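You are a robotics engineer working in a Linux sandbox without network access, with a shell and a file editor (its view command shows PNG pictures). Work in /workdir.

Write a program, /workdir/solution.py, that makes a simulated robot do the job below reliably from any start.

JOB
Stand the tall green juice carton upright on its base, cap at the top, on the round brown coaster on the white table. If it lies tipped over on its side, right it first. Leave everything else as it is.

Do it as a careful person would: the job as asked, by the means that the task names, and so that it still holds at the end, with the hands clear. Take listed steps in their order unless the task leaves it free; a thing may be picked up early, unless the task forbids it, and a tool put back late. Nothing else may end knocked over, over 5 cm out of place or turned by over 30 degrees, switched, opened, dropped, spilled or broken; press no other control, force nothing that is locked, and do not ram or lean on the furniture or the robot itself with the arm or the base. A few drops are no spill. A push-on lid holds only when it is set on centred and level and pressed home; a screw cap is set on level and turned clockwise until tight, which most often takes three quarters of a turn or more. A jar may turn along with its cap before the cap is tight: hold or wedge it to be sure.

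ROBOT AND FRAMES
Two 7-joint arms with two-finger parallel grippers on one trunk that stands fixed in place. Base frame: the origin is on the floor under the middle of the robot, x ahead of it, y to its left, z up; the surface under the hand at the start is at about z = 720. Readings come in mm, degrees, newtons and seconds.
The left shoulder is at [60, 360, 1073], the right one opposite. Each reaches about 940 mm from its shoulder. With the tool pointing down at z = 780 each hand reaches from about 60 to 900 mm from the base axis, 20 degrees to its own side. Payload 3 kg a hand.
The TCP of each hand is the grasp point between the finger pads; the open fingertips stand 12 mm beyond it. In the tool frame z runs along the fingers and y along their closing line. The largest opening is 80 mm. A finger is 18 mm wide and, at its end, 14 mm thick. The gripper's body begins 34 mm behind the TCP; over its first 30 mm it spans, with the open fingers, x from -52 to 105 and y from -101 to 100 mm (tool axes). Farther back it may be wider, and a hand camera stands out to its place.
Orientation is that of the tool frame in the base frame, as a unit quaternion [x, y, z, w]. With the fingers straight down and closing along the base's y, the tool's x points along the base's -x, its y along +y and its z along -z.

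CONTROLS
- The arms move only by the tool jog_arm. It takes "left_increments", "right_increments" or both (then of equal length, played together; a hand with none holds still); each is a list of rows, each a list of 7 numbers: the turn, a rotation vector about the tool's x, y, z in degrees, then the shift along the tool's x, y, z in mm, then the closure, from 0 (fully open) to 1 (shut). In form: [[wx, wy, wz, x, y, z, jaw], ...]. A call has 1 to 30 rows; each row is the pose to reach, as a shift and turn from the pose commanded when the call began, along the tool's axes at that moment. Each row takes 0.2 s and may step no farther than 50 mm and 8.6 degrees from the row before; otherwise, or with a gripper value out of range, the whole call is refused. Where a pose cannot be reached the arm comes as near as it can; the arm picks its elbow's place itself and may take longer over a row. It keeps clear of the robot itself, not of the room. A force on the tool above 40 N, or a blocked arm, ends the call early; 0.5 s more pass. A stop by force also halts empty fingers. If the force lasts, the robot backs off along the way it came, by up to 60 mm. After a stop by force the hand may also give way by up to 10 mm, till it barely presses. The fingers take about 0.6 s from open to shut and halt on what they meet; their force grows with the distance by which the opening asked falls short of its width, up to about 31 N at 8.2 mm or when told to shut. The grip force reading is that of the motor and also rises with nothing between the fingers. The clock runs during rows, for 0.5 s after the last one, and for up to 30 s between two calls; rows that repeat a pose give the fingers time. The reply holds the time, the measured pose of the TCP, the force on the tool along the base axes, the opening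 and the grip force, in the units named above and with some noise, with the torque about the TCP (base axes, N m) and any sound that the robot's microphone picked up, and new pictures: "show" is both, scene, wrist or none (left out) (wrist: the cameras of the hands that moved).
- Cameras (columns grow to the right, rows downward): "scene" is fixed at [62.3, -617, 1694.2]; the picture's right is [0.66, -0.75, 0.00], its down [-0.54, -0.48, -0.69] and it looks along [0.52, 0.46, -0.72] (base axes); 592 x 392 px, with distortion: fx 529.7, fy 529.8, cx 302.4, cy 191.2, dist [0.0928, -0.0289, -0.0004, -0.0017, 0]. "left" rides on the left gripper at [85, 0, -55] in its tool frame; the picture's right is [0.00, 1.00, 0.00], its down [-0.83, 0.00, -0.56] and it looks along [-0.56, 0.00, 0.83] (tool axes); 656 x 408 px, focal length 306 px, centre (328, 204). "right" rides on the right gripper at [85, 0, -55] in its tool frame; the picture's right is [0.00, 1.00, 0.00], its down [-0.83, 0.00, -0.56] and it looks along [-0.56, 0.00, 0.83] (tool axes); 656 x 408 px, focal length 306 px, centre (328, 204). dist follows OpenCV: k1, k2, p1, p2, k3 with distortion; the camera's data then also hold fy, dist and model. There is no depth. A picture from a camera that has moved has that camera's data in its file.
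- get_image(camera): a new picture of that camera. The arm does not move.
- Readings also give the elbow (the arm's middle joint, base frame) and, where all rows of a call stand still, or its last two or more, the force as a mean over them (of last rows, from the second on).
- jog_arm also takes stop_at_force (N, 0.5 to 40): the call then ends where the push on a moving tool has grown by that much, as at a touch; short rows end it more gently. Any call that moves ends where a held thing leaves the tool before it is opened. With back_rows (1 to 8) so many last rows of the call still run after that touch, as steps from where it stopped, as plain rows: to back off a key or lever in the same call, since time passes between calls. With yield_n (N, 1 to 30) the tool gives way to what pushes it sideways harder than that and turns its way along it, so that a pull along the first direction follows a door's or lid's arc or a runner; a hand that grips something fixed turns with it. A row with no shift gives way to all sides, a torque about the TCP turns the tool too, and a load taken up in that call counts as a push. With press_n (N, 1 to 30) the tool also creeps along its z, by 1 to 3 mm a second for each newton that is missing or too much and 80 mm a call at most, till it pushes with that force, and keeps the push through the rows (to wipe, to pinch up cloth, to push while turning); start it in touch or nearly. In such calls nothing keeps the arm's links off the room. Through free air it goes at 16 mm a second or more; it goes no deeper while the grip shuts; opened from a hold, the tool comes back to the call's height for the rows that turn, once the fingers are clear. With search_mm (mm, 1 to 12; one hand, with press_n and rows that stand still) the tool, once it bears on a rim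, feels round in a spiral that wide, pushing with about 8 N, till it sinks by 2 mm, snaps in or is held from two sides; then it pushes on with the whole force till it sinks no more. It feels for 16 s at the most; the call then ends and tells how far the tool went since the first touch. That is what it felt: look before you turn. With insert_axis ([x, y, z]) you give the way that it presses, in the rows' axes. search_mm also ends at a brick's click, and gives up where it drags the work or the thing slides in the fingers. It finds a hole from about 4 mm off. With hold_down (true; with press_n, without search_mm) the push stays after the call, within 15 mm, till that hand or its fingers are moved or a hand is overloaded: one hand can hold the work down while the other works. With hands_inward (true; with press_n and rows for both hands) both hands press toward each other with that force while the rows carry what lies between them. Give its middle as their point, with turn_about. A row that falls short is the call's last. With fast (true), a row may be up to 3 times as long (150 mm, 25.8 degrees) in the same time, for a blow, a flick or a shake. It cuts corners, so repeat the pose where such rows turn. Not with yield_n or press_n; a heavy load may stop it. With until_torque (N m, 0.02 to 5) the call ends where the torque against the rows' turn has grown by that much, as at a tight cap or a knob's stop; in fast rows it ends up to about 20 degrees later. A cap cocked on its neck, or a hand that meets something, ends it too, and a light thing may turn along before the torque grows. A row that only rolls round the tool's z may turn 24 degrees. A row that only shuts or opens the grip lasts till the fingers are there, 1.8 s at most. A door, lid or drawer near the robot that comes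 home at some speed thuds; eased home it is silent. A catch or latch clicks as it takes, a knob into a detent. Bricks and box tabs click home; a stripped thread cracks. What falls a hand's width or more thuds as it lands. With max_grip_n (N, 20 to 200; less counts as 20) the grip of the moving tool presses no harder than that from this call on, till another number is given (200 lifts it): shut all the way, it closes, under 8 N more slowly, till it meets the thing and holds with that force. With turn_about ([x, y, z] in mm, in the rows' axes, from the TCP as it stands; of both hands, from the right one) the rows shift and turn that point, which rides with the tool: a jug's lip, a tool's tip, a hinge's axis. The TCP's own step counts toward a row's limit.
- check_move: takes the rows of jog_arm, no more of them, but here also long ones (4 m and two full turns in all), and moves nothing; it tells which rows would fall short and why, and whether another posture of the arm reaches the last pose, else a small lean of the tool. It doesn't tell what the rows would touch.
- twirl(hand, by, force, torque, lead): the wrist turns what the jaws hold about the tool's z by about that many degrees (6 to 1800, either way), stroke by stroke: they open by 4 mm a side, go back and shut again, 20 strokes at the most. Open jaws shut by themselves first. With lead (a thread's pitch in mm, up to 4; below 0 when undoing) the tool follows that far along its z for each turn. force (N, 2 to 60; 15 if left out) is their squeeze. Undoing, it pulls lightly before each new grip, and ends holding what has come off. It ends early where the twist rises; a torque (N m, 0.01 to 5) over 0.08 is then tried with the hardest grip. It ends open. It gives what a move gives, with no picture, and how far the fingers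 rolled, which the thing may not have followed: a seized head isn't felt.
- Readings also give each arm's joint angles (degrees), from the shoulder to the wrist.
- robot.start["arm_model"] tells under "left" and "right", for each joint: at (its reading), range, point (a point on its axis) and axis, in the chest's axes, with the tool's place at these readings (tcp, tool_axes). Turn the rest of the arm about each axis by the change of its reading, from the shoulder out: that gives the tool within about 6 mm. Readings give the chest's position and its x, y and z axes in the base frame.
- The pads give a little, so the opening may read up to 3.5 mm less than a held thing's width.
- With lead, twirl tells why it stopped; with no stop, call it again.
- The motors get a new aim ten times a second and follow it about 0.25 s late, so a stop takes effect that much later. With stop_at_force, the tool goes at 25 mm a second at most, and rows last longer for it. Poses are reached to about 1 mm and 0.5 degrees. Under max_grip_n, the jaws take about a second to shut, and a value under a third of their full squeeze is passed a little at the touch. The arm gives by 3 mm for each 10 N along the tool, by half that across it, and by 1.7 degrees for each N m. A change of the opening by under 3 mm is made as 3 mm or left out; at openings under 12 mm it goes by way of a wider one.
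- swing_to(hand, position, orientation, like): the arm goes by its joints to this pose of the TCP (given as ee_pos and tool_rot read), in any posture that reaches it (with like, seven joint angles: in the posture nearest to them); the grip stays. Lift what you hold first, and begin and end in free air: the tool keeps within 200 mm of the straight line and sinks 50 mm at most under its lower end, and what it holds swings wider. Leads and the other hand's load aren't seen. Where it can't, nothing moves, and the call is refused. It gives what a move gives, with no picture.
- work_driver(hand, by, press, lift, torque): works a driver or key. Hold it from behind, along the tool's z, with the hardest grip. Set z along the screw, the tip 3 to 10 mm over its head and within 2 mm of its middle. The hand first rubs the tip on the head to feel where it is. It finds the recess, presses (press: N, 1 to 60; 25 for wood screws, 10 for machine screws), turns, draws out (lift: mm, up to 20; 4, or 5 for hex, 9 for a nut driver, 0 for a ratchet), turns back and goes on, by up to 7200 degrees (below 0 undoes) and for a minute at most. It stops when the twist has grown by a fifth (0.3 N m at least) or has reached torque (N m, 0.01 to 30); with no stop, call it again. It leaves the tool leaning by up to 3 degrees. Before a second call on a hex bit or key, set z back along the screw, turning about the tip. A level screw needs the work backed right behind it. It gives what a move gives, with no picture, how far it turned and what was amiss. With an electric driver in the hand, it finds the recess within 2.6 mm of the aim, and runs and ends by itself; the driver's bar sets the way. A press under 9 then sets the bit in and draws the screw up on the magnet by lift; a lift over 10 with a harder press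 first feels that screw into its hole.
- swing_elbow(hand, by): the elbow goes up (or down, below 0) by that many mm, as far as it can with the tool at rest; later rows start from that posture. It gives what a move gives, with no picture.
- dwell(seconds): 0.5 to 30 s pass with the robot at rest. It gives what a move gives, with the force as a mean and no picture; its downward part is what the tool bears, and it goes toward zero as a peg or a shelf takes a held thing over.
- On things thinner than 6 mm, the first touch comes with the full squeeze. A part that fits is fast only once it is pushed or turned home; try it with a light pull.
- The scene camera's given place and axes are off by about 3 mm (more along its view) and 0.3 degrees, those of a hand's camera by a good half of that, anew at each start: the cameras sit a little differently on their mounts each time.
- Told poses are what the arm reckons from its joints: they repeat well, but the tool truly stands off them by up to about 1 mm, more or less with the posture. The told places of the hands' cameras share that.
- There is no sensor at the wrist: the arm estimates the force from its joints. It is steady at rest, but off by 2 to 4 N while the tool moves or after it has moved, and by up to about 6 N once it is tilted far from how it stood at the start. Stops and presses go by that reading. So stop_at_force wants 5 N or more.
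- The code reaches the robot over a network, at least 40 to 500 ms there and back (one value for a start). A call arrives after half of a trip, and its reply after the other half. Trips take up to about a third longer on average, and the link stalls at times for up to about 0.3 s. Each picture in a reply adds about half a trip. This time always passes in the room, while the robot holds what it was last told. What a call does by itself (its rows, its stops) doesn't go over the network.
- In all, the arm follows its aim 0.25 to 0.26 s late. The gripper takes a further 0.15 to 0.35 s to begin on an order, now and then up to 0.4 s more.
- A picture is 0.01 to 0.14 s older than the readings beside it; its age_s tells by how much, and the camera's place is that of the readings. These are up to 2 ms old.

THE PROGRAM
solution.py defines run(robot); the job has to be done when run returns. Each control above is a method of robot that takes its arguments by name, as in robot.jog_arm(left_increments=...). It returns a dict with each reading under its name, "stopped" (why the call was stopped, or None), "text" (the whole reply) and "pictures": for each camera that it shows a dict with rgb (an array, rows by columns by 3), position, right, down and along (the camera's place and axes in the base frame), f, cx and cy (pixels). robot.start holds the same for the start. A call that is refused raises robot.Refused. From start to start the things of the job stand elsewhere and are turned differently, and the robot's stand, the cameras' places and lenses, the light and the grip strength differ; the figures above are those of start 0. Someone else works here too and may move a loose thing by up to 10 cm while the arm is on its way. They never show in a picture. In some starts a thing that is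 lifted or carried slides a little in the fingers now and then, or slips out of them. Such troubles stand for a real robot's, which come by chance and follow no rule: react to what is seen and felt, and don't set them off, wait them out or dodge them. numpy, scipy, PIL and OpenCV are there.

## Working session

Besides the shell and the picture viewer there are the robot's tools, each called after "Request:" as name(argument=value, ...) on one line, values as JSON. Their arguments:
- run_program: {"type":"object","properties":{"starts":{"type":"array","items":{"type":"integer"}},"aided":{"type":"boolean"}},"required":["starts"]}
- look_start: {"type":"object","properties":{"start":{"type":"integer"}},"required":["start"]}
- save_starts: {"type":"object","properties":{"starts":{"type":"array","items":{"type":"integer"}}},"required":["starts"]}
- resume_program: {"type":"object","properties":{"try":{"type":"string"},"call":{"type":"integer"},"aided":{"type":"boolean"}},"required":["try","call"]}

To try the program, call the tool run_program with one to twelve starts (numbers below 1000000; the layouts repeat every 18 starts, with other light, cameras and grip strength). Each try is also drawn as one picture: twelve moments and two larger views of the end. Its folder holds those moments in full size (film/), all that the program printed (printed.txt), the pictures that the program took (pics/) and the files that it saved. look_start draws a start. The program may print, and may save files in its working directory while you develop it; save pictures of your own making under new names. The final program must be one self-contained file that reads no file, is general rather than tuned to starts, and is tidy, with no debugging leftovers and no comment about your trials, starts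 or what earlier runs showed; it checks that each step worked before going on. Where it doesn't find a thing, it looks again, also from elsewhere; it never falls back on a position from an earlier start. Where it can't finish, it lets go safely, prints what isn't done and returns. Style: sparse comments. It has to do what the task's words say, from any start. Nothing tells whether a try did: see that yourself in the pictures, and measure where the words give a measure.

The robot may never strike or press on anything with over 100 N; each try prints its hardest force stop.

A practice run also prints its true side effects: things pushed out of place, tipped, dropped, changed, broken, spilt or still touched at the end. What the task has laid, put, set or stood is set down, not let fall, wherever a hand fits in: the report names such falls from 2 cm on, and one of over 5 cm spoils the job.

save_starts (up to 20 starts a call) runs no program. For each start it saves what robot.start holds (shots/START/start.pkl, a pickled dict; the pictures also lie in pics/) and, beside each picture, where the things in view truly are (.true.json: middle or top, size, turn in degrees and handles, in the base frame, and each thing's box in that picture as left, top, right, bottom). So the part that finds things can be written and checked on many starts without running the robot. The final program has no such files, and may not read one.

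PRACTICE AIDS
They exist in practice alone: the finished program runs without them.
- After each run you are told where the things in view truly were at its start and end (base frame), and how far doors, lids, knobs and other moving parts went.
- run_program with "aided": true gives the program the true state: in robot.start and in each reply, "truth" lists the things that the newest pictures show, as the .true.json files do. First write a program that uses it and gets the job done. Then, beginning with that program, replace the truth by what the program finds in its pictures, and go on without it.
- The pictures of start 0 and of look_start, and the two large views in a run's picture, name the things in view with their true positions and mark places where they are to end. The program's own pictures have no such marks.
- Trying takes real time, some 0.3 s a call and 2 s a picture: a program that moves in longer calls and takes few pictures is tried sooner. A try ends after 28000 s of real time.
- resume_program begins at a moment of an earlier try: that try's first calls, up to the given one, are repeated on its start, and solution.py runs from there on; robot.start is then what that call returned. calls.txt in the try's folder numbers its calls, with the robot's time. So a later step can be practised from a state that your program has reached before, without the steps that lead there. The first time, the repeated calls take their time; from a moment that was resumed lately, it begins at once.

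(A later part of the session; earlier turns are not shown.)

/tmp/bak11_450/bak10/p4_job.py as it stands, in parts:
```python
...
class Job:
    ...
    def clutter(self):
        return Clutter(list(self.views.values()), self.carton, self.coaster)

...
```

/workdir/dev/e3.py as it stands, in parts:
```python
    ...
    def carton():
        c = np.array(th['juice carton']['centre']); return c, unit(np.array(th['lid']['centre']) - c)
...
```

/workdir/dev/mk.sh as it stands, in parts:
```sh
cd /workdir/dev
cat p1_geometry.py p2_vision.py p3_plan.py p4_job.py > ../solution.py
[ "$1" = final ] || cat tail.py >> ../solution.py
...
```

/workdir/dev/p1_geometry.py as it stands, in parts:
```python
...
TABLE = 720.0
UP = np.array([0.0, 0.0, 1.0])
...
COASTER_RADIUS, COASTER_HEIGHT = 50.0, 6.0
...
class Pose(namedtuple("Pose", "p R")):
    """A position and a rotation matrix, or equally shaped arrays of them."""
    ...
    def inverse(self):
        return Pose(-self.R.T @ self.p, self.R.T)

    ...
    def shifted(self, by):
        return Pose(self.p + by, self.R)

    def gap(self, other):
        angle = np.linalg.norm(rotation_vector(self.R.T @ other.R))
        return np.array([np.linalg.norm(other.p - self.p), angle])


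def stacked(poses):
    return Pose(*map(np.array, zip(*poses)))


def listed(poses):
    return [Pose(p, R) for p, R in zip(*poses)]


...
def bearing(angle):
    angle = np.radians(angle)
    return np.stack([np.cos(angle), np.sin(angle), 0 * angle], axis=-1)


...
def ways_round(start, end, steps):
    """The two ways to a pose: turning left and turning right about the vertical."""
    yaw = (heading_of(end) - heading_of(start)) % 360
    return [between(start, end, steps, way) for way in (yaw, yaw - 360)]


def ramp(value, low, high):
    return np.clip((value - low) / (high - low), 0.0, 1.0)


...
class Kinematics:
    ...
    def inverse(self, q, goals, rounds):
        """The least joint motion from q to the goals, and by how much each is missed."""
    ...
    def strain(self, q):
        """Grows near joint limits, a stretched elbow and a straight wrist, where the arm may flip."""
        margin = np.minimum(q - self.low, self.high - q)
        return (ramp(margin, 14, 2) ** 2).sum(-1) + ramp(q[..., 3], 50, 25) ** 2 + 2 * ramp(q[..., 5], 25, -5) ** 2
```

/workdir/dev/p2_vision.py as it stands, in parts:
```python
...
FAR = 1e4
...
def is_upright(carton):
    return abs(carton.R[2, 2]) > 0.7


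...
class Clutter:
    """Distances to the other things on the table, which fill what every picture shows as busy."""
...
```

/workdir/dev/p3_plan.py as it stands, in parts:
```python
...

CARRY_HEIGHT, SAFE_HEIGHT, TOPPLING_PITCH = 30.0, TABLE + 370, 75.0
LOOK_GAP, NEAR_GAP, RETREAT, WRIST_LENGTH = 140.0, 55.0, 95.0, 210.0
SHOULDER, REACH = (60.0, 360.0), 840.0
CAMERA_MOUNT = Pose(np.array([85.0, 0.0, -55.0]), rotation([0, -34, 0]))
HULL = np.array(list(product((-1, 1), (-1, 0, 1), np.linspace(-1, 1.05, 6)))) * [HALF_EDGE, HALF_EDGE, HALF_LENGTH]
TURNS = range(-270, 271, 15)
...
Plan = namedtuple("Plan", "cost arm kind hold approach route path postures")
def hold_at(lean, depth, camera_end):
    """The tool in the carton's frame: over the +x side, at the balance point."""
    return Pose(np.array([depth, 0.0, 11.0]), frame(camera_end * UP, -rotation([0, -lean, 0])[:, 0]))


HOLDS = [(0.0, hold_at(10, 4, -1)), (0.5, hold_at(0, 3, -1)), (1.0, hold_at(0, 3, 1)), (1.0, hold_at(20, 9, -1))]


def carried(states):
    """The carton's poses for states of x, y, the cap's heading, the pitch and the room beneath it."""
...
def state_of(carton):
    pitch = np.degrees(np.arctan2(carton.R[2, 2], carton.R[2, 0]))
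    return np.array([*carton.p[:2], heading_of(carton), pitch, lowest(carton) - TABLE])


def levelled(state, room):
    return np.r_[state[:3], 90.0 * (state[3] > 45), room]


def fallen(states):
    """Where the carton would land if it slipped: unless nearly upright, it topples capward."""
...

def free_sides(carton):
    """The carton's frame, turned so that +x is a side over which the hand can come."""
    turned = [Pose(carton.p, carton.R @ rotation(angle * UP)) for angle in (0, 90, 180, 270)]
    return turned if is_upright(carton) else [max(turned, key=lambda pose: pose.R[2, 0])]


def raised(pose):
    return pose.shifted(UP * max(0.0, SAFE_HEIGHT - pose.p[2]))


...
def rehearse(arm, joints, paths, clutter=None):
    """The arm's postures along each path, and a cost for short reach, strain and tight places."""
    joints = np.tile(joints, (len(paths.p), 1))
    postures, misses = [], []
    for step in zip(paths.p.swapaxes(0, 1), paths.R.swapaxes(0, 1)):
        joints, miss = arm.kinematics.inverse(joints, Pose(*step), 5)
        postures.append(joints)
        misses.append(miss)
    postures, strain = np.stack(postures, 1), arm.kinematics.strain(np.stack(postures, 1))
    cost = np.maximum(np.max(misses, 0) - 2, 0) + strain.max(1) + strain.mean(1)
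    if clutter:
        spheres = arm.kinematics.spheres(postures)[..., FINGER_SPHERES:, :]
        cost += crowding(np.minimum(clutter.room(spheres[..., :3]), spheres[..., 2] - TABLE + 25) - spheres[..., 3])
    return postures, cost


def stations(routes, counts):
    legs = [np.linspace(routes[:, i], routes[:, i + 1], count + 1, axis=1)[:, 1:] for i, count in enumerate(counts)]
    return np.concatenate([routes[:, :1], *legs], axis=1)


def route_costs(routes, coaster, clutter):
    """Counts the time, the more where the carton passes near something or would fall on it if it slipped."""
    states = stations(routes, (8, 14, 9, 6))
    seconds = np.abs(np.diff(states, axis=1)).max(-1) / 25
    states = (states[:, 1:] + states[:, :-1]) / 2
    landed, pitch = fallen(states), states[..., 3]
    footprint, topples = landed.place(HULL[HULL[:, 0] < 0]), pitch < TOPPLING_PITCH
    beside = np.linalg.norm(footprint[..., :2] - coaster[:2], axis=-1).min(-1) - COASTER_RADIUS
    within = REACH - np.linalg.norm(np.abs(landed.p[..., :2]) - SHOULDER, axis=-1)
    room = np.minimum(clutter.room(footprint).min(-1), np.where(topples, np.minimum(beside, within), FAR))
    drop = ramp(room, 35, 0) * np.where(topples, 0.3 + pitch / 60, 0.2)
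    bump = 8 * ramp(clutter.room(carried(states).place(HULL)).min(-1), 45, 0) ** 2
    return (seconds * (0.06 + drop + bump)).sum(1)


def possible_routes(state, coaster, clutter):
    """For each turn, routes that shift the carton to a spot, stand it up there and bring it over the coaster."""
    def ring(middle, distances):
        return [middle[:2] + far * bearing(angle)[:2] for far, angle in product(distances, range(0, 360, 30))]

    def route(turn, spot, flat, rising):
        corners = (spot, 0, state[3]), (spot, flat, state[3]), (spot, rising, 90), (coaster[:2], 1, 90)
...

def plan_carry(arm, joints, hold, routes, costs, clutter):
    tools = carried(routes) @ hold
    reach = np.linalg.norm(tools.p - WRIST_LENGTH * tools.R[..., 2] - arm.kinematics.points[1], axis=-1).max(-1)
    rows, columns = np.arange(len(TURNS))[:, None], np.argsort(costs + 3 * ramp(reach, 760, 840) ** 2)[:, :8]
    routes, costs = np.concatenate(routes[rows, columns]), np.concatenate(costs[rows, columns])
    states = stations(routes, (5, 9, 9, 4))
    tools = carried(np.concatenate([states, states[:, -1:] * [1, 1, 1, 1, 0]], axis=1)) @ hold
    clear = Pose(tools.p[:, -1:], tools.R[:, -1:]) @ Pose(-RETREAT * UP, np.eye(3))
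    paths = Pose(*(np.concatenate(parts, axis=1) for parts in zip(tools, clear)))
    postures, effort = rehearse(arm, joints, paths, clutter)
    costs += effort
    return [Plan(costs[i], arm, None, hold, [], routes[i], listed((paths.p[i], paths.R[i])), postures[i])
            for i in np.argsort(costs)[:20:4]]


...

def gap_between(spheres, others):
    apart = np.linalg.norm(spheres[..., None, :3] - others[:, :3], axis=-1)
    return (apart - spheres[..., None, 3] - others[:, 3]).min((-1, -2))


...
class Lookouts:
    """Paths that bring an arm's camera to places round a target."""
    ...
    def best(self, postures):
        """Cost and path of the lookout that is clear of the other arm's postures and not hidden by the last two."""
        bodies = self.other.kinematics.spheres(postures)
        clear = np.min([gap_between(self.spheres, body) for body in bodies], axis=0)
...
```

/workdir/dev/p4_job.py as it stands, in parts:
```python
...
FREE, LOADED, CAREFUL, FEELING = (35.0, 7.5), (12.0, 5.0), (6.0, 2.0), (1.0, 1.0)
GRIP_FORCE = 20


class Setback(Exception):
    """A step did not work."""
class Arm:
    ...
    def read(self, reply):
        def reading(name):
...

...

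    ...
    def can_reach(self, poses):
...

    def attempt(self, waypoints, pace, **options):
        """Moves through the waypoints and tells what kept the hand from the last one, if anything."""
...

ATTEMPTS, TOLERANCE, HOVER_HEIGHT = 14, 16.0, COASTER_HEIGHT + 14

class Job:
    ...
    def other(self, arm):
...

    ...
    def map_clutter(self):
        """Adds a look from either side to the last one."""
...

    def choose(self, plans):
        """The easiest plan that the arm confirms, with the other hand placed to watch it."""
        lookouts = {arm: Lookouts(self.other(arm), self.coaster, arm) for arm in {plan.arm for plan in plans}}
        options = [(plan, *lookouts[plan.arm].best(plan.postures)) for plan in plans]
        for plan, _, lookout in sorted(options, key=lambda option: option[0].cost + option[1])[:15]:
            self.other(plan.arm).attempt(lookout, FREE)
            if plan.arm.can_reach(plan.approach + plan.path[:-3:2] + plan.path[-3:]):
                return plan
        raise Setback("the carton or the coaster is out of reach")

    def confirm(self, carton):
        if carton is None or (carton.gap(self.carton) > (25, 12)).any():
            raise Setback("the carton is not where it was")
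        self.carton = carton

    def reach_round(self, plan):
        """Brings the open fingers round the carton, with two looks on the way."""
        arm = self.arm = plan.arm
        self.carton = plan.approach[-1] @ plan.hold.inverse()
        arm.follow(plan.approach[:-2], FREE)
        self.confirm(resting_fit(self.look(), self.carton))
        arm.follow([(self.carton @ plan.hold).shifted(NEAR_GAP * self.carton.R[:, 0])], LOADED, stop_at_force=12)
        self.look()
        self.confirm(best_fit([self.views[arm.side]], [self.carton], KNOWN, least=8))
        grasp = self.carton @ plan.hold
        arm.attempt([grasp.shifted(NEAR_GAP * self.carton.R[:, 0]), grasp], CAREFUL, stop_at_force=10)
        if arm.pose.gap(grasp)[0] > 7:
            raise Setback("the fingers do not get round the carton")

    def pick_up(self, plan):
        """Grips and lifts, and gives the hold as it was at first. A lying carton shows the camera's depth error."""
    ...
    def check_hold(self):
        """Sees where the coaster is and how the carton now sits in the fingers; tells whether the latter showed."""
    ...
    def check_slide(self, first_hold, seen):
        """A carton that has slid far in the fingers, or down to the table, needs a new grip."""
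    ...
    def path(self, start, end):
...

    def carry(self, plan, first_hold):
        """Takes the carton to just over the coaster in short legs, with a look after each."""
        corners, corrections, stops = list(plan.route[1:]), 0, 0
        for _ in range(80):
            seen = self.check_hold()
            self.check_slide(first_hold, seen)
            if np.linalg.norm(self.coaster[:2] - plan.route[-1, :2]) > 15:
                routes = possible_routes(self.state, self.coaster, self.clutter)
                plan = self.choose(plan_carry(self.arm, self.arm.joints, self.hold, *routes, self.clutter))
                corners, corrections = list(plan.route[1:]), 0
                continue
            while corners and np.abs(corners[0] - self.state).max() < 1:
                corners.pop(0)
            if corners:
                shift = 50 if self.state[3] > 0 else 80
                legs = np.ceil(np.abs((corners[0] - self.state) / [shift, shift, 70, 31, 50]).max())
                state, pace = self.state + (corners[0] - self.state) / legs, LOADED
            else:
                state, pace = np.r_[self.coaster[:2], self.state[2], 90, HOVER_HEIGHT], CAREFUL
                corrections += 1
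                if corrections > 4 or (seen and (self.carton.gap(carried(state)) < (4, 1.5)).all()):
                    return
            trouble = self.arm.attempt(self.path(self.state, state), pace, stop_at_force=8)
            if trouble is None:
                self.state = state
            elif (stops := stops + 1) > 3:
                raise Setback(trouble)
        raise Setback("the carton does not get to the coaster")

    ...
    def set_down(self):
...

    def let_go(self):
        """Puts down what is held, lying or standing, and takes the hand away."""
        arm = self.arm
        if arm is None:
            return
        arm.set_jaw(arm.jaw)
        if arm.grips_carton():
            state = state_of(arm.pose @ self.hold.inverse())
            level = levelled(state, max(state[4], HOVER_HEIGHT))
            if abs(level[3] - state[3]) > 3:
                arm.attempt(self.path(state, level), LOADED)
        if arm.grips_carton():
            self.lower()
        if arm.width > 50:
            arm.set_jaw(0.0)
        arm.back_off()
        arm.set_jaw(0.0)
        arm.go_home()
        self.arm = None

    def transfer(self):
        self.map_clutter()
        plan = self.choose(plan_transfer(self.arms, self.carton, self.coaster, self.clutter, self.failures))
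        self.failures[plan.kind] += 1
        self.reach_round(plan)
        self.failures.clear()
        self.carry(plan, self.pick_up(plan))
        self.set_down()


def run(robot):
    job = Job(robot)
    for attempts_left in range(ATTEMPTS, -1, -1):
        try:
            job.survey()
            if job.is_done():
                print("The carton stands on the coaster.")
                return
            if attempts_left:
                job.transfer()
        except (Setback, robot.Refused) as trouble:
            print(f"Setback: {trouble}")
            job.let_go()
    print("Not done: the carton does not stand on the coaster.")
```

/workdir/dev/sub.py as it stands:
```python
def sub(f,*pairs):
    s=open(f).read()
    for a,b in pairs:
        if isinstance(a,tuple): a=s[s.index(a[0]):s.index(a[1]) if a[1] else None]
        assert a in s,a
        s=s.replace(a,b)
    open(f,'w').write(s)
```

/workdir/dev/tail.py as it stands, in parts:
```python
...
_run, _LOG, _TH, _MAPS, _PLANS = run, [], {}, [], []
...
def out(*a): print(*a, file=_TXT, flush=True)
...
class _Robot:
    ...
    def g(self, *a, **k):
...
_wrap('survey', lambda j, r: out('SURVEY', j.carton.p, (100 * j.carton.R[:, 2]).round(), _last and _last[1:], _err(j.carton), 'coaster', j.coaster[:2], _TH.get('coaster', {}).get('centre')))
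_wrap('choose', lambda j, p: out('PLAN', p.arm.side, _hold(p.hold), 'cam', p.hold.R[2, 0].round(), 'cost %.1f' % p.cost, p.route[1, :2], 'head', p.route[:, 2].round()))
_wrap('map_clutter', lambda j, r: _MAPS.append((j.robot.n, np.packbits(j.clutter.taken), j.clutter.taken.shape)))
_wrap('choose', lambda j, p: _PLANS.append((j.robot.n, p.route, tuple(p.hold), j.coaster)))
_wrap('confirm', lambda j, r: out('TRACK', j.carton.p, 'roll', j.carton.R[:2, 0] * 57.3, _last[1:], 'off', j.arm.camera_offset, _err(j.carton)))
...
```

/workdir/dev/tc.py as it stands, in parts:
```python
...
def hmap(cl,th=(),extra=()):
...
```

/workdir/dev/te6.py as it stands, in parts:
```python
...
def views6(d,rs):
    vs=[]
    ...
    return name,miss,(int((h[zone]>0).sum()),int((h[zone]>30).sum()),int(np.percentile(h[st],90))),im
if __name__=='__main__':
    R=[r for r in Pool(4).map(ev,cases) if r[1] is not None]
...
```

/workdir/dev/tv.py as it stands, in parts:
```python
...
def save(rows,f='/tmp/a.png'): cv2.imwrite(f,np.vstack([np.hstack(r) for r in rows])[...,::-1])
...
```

```bash
cd /workdir/dev; python3 - <<'E'
from sub import sub
sub('p3_plan.py',
("SHOULDER, REACH = (60.0, 360.0), 840.0","SHOULDER, REACH = (60.0, 360.0), 790.0\nIMPOSSIBLE = 1000.0"),
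("""HOLDS = [(0.0, hold_at(10, 4, -1)), (0.5, hold_at(0, 3, -1)), (1.0, hold_at(0, 3, 1)), (1.0, hold_at(20, 9, -1))]
""","""HOLDS = [(0.0, hold_at(10, 4, -1)), (0.5, hold_at(0, 3, -1)), (1.0, hold_at(0, 3, 1)), (1.0, hold_at(20, 9, -1))]
FAR_HOLDS = [(cost, hold_at(way * lean, depth, -way)) for cost, lean, depth in ((0, 18, 9), (2, 30, 18)) for way in (1, -1)]
PALM_LEAN = 19  # a raised carton may pivot in the fingers until it meets the palm
"""),
("""def free_sides(carton):""","""def spare_reach(points):
    return REACH - np.linalg.norm(np.abs(points[..., :2]) - SHOULDER, axis=-1)


def ring(middle, distances):
    return [middle[:2] + far * bearing(angle)[:2] for far, angle in product(distances, range(0, 360, 30))]


def free_sides(carton):"""),
("""    cost = np.maximum(np.max(misses, 0) - 2, 0) + strain.max(1) + strain.mean(1)
""","""    miss = np.max(misses, 0)
    cost = np.maximum(miss - 2, 0) + IMPOSSIBLE * (miss > 12) + strain.max(1) + strain.mean(1)
"""),
("""    within = REACH - np.linalg.norm(np.abs(landed.p[..., :2]) - SHOULDER, axis=-1)
    room = np.minimum(clutter.room(footprint).min(-1), np.where(topples, np.minimum(beside, within), FAR))
""","""    within = spare_reach(landed.p) + 35
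    room = np.minimum(clutter.room(footprint).min(-1), np.where(topples, np.minimum(beside, within), FAR))
"""),
("""    def ring(middle, distances):
        return [middle[:2] + far * bearing(angle)[:2] for far, angle in product(distances, range(0, 360, 30))]

""",""),
(("def plan_carry(","def gap_between("),'''def resting_places(state, coaster, clutter):
    """Where to put the carton down for a new grip, best first. On the coaster's rim it would topple."""
    level = levelled(state, max(state[4], HOVER_HEIGHT))
    places = np.array([[*spot, *level[2:]] for spot in [state[:2], coaster[:2]] + ring(state, (30, 60, 100, 150))])
    footprint = carried(places * [1, 1, 1, 1, 0]).place(HULL)
    way = carried(np.linspace(level, places, 6, axis=1)[:, 1:]).place(HULL)
    off_centre = np.linalg.norm(places[:, :2] - coaster[:2], axis=1)
    beside = np.linalg.norm(footprint[..., :2] - coaster[:2], axis=-1).min(-1) - COASTER_RADIUS
    costs = np.linalg.norm(places[:, :2] - state[:2], axis=1) / 100
    costs += 2 * ramp(clutter.room(footprint).min(-1), 30, 0) + 4 * ramp(clutter.room(way).min(-1), 30, 0).mean(1)
    if level[3]:
        costs += 10 * ramp(beside, 12, 2) * (off_centre > 10)
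    else:
        costs += 10 * ramp(spare_reach(places), 30, -70) + 0.5 * ramp(beside, 12, 0)
    return places[np.argsort(costs)]


def tool_paths(states, hold):
    """The tool's poses through the states, down to the table and away."""
    tools = carried(np.concatenate([states, states[:, -1:] * [1, 1, 1, 1, 0]], axis=1)) @ hold
    clear = Pose(tools.p[:, -1:], tools.R[:, -1:]) @ Pose(-RETREAT * UP, np.eye(3))
    return Pose(*(np.concatenate(parts, axis=1) for parts in zip(tools, clear)))


def plan_carry(arm, joints, hold, routes, costs, clutter):
    tools = carried(routes) @ hold
    reach = np.linalg.norm(tools.p - WRIST_LENGTH * tools.R[..., 2] - arm.kinematics.points[1], axis=-1).max(-1)
    rows, columns = np.arange(len(TURNS))[:, None], np.argsort(costs + 3 * ramp(reach, 760, 840) ** 2)[:, :8]
    routes, costs = np.concatenate(routes[rows, columns]), np.concatenate(costs[rows, columns])
    states = stations(routes, (5, 9, 9, 4))
    paths = tool_paths(states, hold)
    postures, effort = rehearse(arm, joints, paths, clutter)
    costs += effort
    easy = np.argsort(costs)[:80]
    pivoted = tool_paths(states[easy, 17:], Pose(hold.p, hold_at(PALM_LEAN, 0, np.sign(hold.R[2, 0])).R))
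    costs[easy] += np.minimum(rehearse(arm, postures[easy, 17], pivoted)[1], 5)
    return [Plan(costs[i], arm, None, hold, [], routes[i], listed((paths.p[i], paths.R[i])), postures[i])
            for i in easy[np.argsort(costs[easy])[:20:4]]]


def plan_grasps(arms, carton, holds, clutter, failures):
    """Ways to take hold of the carton, easiest first. Kinds of grasp that have failed cost more."""
    sides, grasps = free_sides(carton), []
    for kind in product(range(len(arms)), range(len(sides)), range(len(holds))):
        arm, side, (cost, hold) = arms[kind[0]], sides[kind[1]], holds[kind[2]]
        descent = [(side @ hold).shifted(gap * side.R[:, 0]) for gap in (LOOK_GAP, NEAR_GAP, 0.0)]
        start, end = (raised(pose) if is_upright(carton) else pose for pose in (arm.pose, descent[0]))
        ways = [[start] + way + descent for way in ways_round(start, end, 9)]
        postures, efforts = rehearse(arm, arm.joints, stacked(map(stacked, ways)), clutter)
        lifted = levelled(state_of(side), CARRY_HEIGHT)
        grasps += [Plan(cost + effort + 2 * failures[kind], arm, kind, hold, way, lifted[None], [], joints)
                   for way, joints, effort in zip(ways, postures, efforts) if effort < IMPOSSIBLE]
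    return sorted(grasps, key=lambda grasp: grasp.cost)[:8]


def plan_transfer(grasps, coaster, clutter):
    """Extends the grasps to plans for the whole job."""
    starts = {grasp.kind[1]: grasp.route[0] for grasp in grasps}
    routes = {side: possible_routes(state, coaster, clutter) for side, state in starts.items()}
    return [grasp._replace(cost=grasp.cost + plan.cost, route=plan.route, path=plan.path,
                           postures=np.vstack([grasp.postures, plan.postures]))
            for grasp in grasps
            for plan in plan_carry(grasp.arm, grasp.postures[-1], grasp.hold, *routes[grasp.kind[1]], clutter)]


'''),
("""    joints = np.tile(joints, (len(paths.p), 1))
""","""    joints = np.broadcast_to(joints, (len(paths.p), 7))
"""),
("CARRY_HEIGHT, SAFE_HEIGHT, TOPPLING_PITCH = 30.0, TABLE + 370, 75.0","CARRY_HEIGHT, HOVER_HEIGHT, SAFE_HEIGHT, TOPPLING_PITCH = 30.0, 20.0, TABLE + 370, 75.0"),
)
sub('p4_job.py',
("ATTEMPTS, TOLERANCE, HOVER_HEIGHT = 14, 16.0, COASTER_HEIGHT + 14","ATTEMPTS, TOLERANCE = 14, 16.0"),
(("    def choose(self, plans):","    def confirm("),'''    def choose(self, plans):
        """The easiest plan that the arm confirms, if any, with the other hand placed to watch it."""
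        plans = [plan for plan in plans if plan.cost < IMPOSSIBLE]
        lookouts = {arm: Lookouts(self.other(arm), self.coaster, arm) for arm in {plan.arm for plan in plans}}
        options = [(plan, *lookouts[plan.arm].best(plan.postures)) for plan in plans]
        for plan, _, lookout in sorted(options, key=lambda option: option[0].cost + option[1])[:12]:
            watcher = self.other(plan.arm)
            if (watcher.pose.gap(lookout[-1]) > (10, 5)).any():
                watcher.attempt(lookout, FREE)
            if plan.arm.can_reach(plan.approach + plan.path[:-3:2] + plan.path[-3:]):
                return plan
        return None

'''),
("""        arm = self.arm = plan.arm
        self.carton = plan""","""        arm = self.arm = plan.arm
        self.failures[plan.kind] += 1
        self.carton = plan"""),
("""            raise Setback("the fingers do not get round the carton")
""","""            raise Setback("the fingers do not get round the carton")
        self.failures.clear()
"""),
(("    def carry(self, plan, first_hold):","            while corners and"),'''    def reroute(self):
        routes = possible_routes(self.state, self.coaster, self.clutter)
        plan = self.choose(plan_carry(self.arm, self.arm.joints, self.hold, *routes, self.clutter))
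        if plan is None:
            raise Setback("the coaster is out of reach with this hold")
        return plan.route

    def carry(self, route, first_hold):
        """Takes the carton to just over the coaster in short legs, with a look after each."""
        corners, corrections, stops, trouble = list(route[1:]), 0, 0, None
        for _ in range(80):
            seen = self.check_hold()
            self.check_slide(first_hold, seen)
            if trouble == FELL_SHORT or np.linalg.norm(self.coaster[:2] - route[-1, :2]) > 15:
                route = self.reroute()
                corners, corrections, trouble = list(route[1:]), 0, None
                continue
'''),
("""return stopped or f"the {self.side} hand fell short\"""","return stopped or FELL_SHORT"),
("GRIP_FORCE = 20\n","GRIP_FORCE = 20\nFELL_SHORT = \"the hand fell short\"\n"),
("""            state = state_of(arm.pose @ self.hold.inverse())
            level = levelled(state, max(state[4], HOVER_HEIGHT))
            if abs(level[3] - state[3]) > 3:
                arm.attempt(self.path(state, level), LOADED)
""","""            self.move_aside()
"""),
("""    def let_go(self):""","""    def move_aside(self):
        \"\"\"Levels the held carton over a place where it can rest.\"\"\"
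        state = state_of(self.arm.pose @ self.hold.inverse())
        for place in resting_places(state, self.coaster, self.clutter)[:12]:
            if np.abs(place - state)[:4].max() < 3:
                return
            way = self.path(np.r_[state[:4], place[4]], place)
            if self.arm.can_reach(way):
                self.arm.attempt(way[:1], CAREFUL)
                self.arm.attempt(way[1:], LOADED, stop_at_force=12)
                return

    def let_go(self):"""),
(("    def transfer(self):","def run(robot)"),'''    def fetch(self):
        """Brings a carton nearer that lies too far off to be stood up."""
        if is_upright(self.carton) or spare_reach(self.carton.p) > 30:
            raise Setback("no way to the coaster is in reach")
        plan = self.choose(plan_grasps(self.arms, self.carton, FAR_HOLDS, self.clutter, self.failures))
        if plan is None:
            raise Setback("the carton is out of reach")
        self.reach_round(plan)
        self.pick_up(plan)
        self.check_hold()
        self.let_go()

    def transfer(self):
        self.map_clutter()
        grasps = plan_grasps(self.arms, self.carton, HOLDS, self.clutter, self.failures)
        plan = self.choose(plan_transfer(grasps, self.coaster, self.clutter))
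        if plan is None:
            return self.fetch()
        self.reach_round(plan)
        self.carry(plan.route, self.pick_up(plan))
        self.set_down()


'''),
)
sub('tail.py',
("lambda j, p: out('PLAN', p.arm.side","lambda j, p: out('PLAN none') if p is None else out('PLAN', p.arm.side"),
("p.route[1, :2], 'head'","p.route[min(1, len(p.route) - 1), :2], 'head'"),
("lambda j, p: _PLANS.append(","lambda j, p: p and _PLANS.append("),
)
E
cat > tp6.py <<'E'
from te6 import *
class Fake:
    def __init__(s,d): s.start=d
def go(c):
    name,d,rs,pose,k,th=c; pose=Pose(*pose); cl=Clutter(views6(d,rs),pose,k); t=time.time()
    arms=[Arm(Fake(d),x) for x in('left','right')]
    for a in arms: a.read(rs[1][0])
    plans=[p for p in plan_transfer(plan_grasps(arms,pose,HOLDS,cl,Counter()),k,cl) if p.cost<IMPOSSIBLE]
    if not plans:
        G=plan_grasps(arms,pose,FAR_HOLDS,cl,Counter())
        return f'{name} FETCH {[(g.kind,round(g.cost,1)) for g in G]} to {resting_places(G[0].route[0],k,cl)[0]}',hmap(cl)
    lo={a:Lookouts(arms[a is arms[0]],k,a) for a in {p.arm for p in plans}}
    p,c,w=min([(p,*lo[p.arm].best(p.postures)) for p in plans],key=lambda o:o[0].cost+o[1])
    txt=f"{name} {time.time()-t:.0f}s {pose.p[:2].round()} {k[:2]} {p.arm.side[0]} {p.kind} cost {p.cost:.1f}+{c:.1f} spot {(p.route[1,:2]-k[:2]).round()} head {p.route[2:,2].round()} rc {route_costs(p.route[None],k,cl)[0]:.1f} q6 {p.postures[:,5].min():.0f} q5 {np.abs(p.postures[:,4]).max():.0f} q4 {p.postures[:,3].min():.0f}"
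    st=stations(p.route[None],(8,14,9,6)); c=carried(st)
    im=hmap(cl,{},[(c.place(np.array([[0,0,z]]))[0,:,0],col) for z,col in((-109,(255,255,255)),(128,(0,255,0)))]+[(fallen(st).place(np.array([[0,0,122.]]))[0,:,0],(255,80,80)),(k+bearing(np.arange(0,361,20))*50,(200,140,60)),([x.p-250*x.R[:,2] for x in p.path],(255,0,255))])
    cv2.putText(im,name,(5,12),0,.45,(255,255,0))
    return txt,im
if __name__=='__main__':
    R=Pool(4).map(go,cases)
    for r in R: print(r[0])
    W=(R*3)[:12]; save([[r[1] for r in W[i:i+4]] for i in range(0,12,4)])
E
python3 tp6.py
```

```text
12_1:4 10s [ 812. -121.] [ 722. -200.] r (1, 0, 2) cost 10.4+1.0 spot [95. 55.] head [-90. -15. -15.] rc 8.2 q6 25 q5 116 q4 49
12_12:4 8s [ 760. -122.] [ 664. -116.] r (1, 0, 2) cost 8.7+0.7 spot [96. -6.] head [-90. -15. -15.] rc 5.5 q6 31 q5 107 q4 74
12_14:4 9s [ 761. -118.] [ 672. -178.] r (1, 0, 2) cost 9.8+0.9 spot [95. 55.] head [-63. -36.   0.] rc 7.6 q6 32 q5 138 q4 72
12_14:48 FETCH [((1, 0, 1), np.float64(0.0)), ((1, 0, 3), np.float64(2.1))] to [ 706.7 -117.    15.1    0.    30. ]
12_14:81 FETCH [((1, 0, 1), np.float64(12.5)), ((1, 0, 3), np.float64(14.6))] to [ 706.8 -117.    15.     0.    30. ]
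12_17:4 10s [ 762. -121.] [608. -36.] r (1, 0, 2) cost 7.4+0.0 spot [104. -85.] head [-216. -300. -300.] rc 4.9 q6 41 q5 135 q4 75
12_2:4 10s [ 709. -118.] [570. -44.] r (1, 0, 3) cost 14.4+0.0 spot [139. -80.] head [18. 90. 90.] rc 12.3 q6 11 q5 37 q4 59
12_5:4 11s [760. -70.] [638.  -4.] r (1, 0, 2) cost 12.8+0.1 spot [139. -80.] head [-59. -27.  15.] rc 6.1 q6 40 q5 140 q4 62
12_5:29 10s [760. -72.] [638.  -4.] r (1, 0, 3) cost 13.0+0.0 spot [139. -80.] head [-90.  -0.  -0.] rc 4.4 q6 -27 q5 38 q4 64
12_8:4 6s [759. -71.] [550. -70.] r (1, 0, 3) cost 8.2+0.0 spot [166. -26.] head [ 26. 104. 104.] rc 7.1 q6 21 q5 32 q4 47
12_9:4 5s [ 769. -177.] [ 724. -208.] r (1, 0, 2) cost 8.0+1.2 spot [89.  6.] head [-90. -15. -15.] rc 6.0 q6 22 q5 118 q4 62
```

View /tmp/a.png

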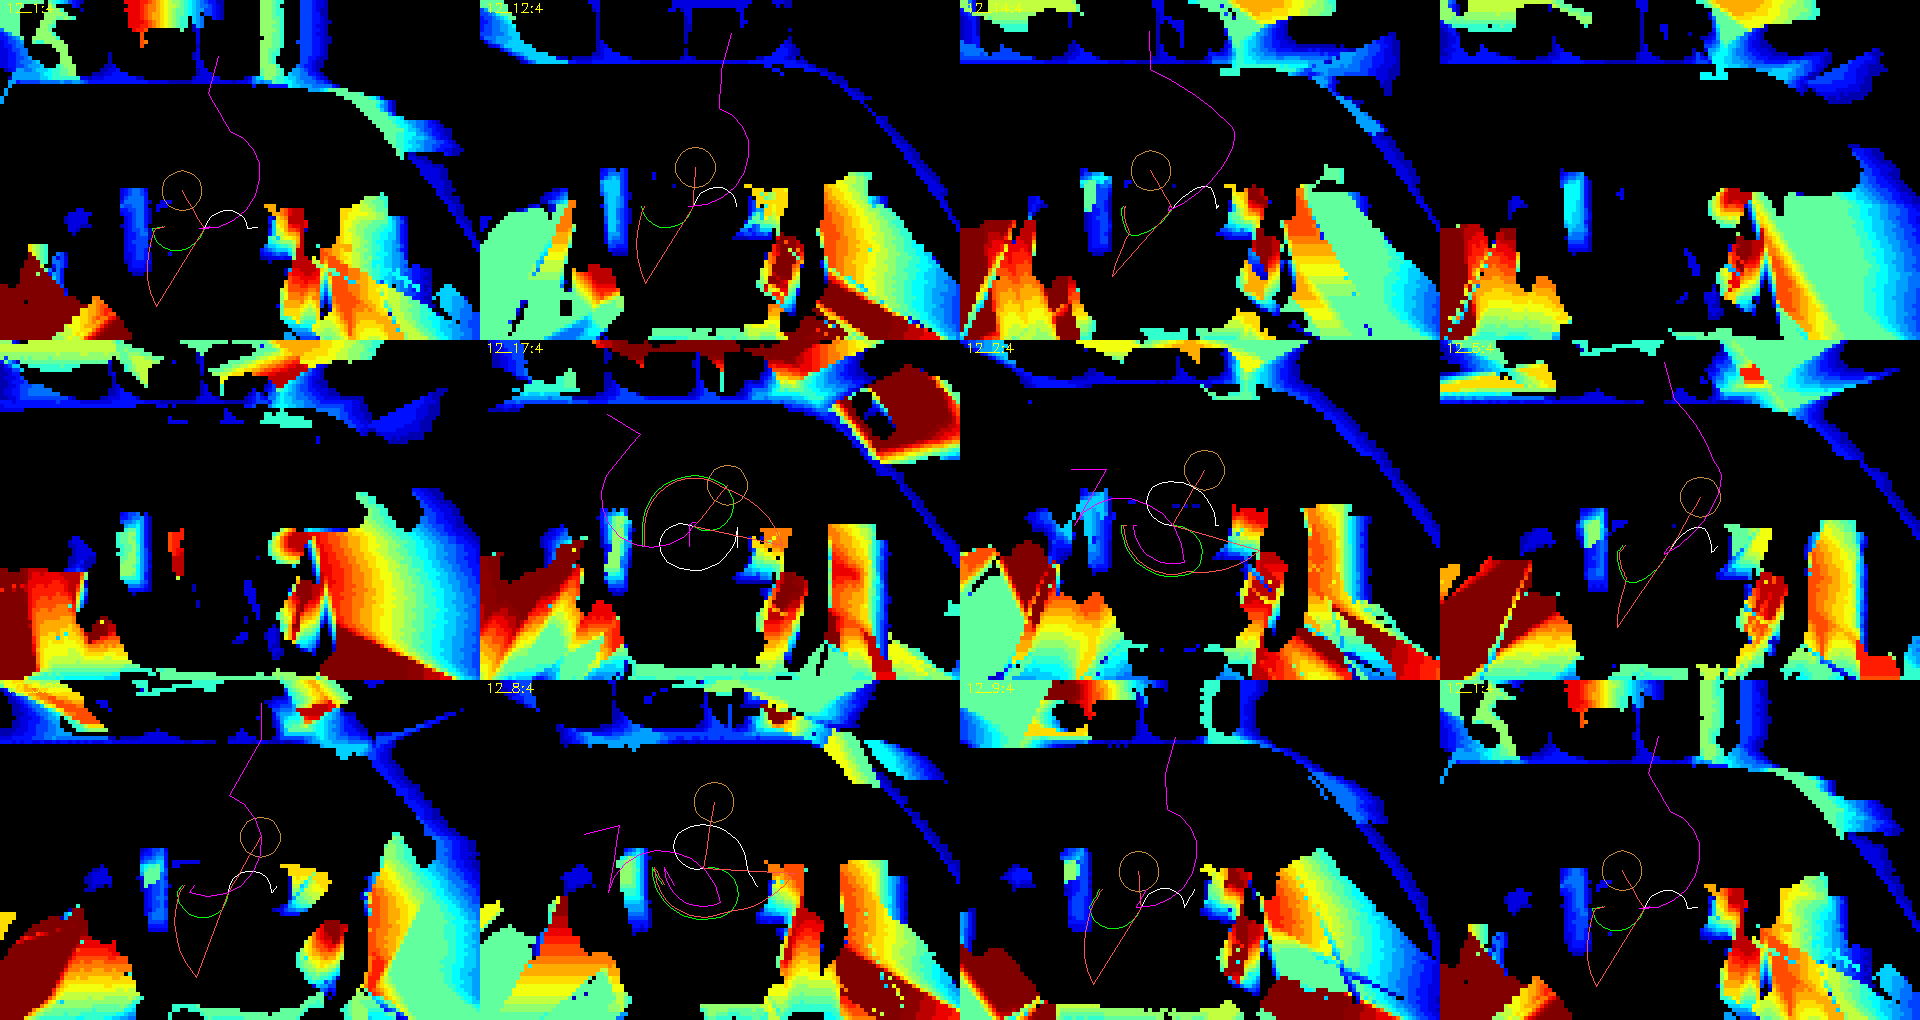

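```bash
cd /workdir/dev; cat > /tmp/t2.py <<'E'
from tp6 import *
for c in cases:
    if c[0] not in ('12_8:4','12_2:4','12_14:4'): continue
    name,d,rs,pose,k,th=c; pose=Pose(*pose); cl=Clutter(views6(d,rs),pose,k)
    arms=[Arm(Fake(d),x) for x in('left','right')]
    for a in arms: a.read(rs[1][0])
    G=plan_grasps(arms,pose,HOLDS,cl,Counter()); print(name,pose.p[:2],k[:2],[(g.kind,round(float(g.cost),1)) for g in G])
    R,C=possible_routes(G[0].route[0],k,cl)
    for i in range(0,len(TURNS),3):
        j=C[i].argmin(); s=f'  head {R[i,j,-1,2]:.0f} rc {C[i,j]:.1f} spot {R[i,j,1,:2].round()} {R[i,j,2:4,2].round()}'
        for g in G[:5]:
            js=np.argsort(C[i])[:40]; P=tool_paths(stations(R[i,js],(5,9,9,4)),g.hold)
            q,e=rehearse(g.arm,g.postures[-1],P); q,e2=rehearse(g.arm,g.postures[-1],P,cl); b=(C[i,js]+e2).argmin()
            s+=f' | {C[i,js[b]]:.1f}+{min(e[b],99):.1f}+{e2[b]-e[b]:.1f}#{b}' if e[b]<999 else ' | -'
        print(s)
E
python3 - < /tmp/t2.py
```

```text
12_14:4 [ 760.6 -118.4] [ 672. -178.] [((1, 0, 0), 0.0), ((1, 0, 1), 0.5), ((1, 0, 2), 1.0), ((1, 0, 3), 1.0)]
  head -360 rc 12.0 spot [ 761. -118.] [-171. -252.] | - | - | - | -
  head -315 rc 11.1 spot [ 761. -118.] [ -90. -315.] | - | - | 15.8+0.0+0.7#8 | -
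  head -270 rc 10.6 spot [ 767. -123.] [ -90. -270.] | - | - | 12.2+0.2+13.8#4 | -
  head -225 rc 10.4 spot [ 761. -118.] [ -90. -225.] | - | - | - | -
  head -180 rc 6.8 spot [ 767. -123.] [ -90. -180.] | - | - | - | -
  head -135 rc 7.6 spot [ 767. -123.] [ -90. -135.] | - | - | - | -
  head -90 rc 7.2 spot [ 767. -123.] [-90. -90.] | 9.9+9.0+14.4#12 | - | - | 9.9+5.6+14.1#12
  head -45 rc 8.5 spot [ 767. -123.] [-76. -63.] | 9.3+2.9+1.9#4 | 9.3+12.2+12.6#4 | 8.6+0.0+13.6#1 | 9.3+1.2+0.2#4
  head 0 rc 6.5 spot [ 767. -123.] [-90.   0.] | - | - | 6.5+0.2+0.6#0 | -
  head 45 rc 7.7 spot [ 767. -123.] [-49.  -9.] | 17.3+4.4+6.5#27 | - | 7.7+2.0+6.9#0 | 17.2+3.4+0.0#24
  head 90 rc 8.3 spot [ 767. -123.] [-36.  18.] | 9.8+0.4+6.9#2 | 17.4+0.0+13.5#19 | - | 12.1+1.8+6.9#6
  head 135 rc 8.8 spot [ 767. -123.] [-22.  45.] | - | - | - | -
  head 180 rc 10.1 spot [ 767. -123.] [-9. 72.] | - | - | - | -
12_2:4 [ 709.3 -117.7] [570. -44.] [((1, 0, 0), 0.0), ((1, 0, 1), 0.5), ((1, 0, 2), 1.0), ((1, 0, 3), 1.0)]
  head -360 rc 13.6 spot [ 515. -139.] [-171. -252.] | - | - | - | -
  head -315 rc 12.4 spot [ 709. -124.] [ -90. -315.] | - | - | 13.6+0.7+12.3#2 | -
  head -270 rc 11.6 spot [ 709. -124.] [-144. -198.] | - | - | 13.4+0.1+1.6#6 | -
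  head -225 rc 9.4 spot [ 709. -118.] [ -90. -225.] | - | - | 13.4+0.2+2.1#10 | -
  head -180 rc 6.6 spot [ 709. -124.] [ -90. -180.] | - | - | - | -
  head -135 rc 7.9 spot [ 709. -124.] [ -90. -135.] | - | - | - | -
  head -90 rc 8.1 spot [ 709. -124.] [-90. -90.] | - | - | - | -
  head -45 rc 8.6 spot [ 709. -124.] [-90. -45.] | - | - | 8.6+0.0+14.6#0 | 14.3+3.8+12.9#30
  head -0 rc 6.9 spot [ 709. -124.] [-90.  -0.] | - | - | 6.9+0.0+13.3#0 | 12.6+8.7+12.5#20
  head 45 rc 8.7 spot [ 709. -118.] [-50.  -9.] | - | - | 12.8+1.1+13.1#11 | -
  head 90 rc 8.9 spot [ 709. -124.] [-36.  18.] | 15.0+0.3+0.0#19 | - | - | 12.3+0.5+0.0#5
  head 135 rc 10.1 spot [ 709. -118.] [-23.  45.] | 15.0+0.1+0.3#9 | 15.0+0.2+12.9#9 | - | 14.4+0.1+0.0#8
  head 180 rc 10.7 spot [ 709. -124.] [-9. 72.] | - | - | - | -
12_8:4 [759.  -71.2] [550. -70.] [((1, 0, 0), 0.0), ((1, 0, 1), 0.6), ((1, 0, 2), 1.0), ((1, 0, 3), 1.0)]
  head -361 rc 6.6 spot [759. -71.] [-172. -253.] | - | - | - | -
  head -316 rc 7.2 spot [716. -96.] [-158. -226.] | - | - | 8.8+0.2+12.4#6 | -
  head -271 rc 5.6 spot [759. -71.] [ -91. -271.] | - | - | 7.3+0.7+8.5#5 | -
  head -226 rc 5.4 spot [760. -70.] [ -91. -226.] | - | - | 15.3+1.6+13.7#39 | -
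  head -181 rc 3.3 spot [759. -71.] [ -91. -181.] | - | - | - | -
  head -136 rc 3.7 spot [759. -71.] [ -91. -136.] | - | - | - | -
  head -91 rc 4.0 spot [759. -71.] [-91. -91.] | - | - | - | -
  head -46 rc 4.3 spot [759. -71.] [-91. -46.] | - | - | 5.0+0.0+13.5#3 | 9.6+10.4+13.1#18
  head -1 rc 3.7 spot [759. -71.] [-37.  -1.] | 5.7+12.7+12.7#9 | - | 3.7+0.0+13.3#1 | 3.7+3.7+0.4#0
  head 44 rc 4.1 spot [759. -71.] [-10.  44.] | - | - | 9.5+0.7+12.6#17 | -
  head 89 rc 3.8 spot [759. -71.] [-37.  17.] | 9.6+0.2+0.1#11 | 9.6+7.0+5.1#11 | - | 7.3+0.5+0.0#6
  head 134 rc 4.3 spot [759. -71.] [-23.  44.] | 19.3+0.0+7.4#39 | 19.3+0.5+14.1#39 | - | 16.3+0.0+0.8#32
  head 179 rc 4.1 spot [759. -71.] [-10.  71.] | - | - | - | -
```

```bash
cd /workdir/dev; cat > /tmp/t3.py <<'E'
from tp6 import *
rows=[]
for c in cases:
    if c[0] not in ('12_8:4','12_1:4'): continue
    name,d,rs,pose,k,th=c
    for r,_ in rs:
        rows.append([cv2.resize(r['pictures'][n]['rgb'],(600,380)) for n in ('scene','left','right')])
save(rows)
E
python3 - < /tmp/t3.py
```

```text
(no output)
```

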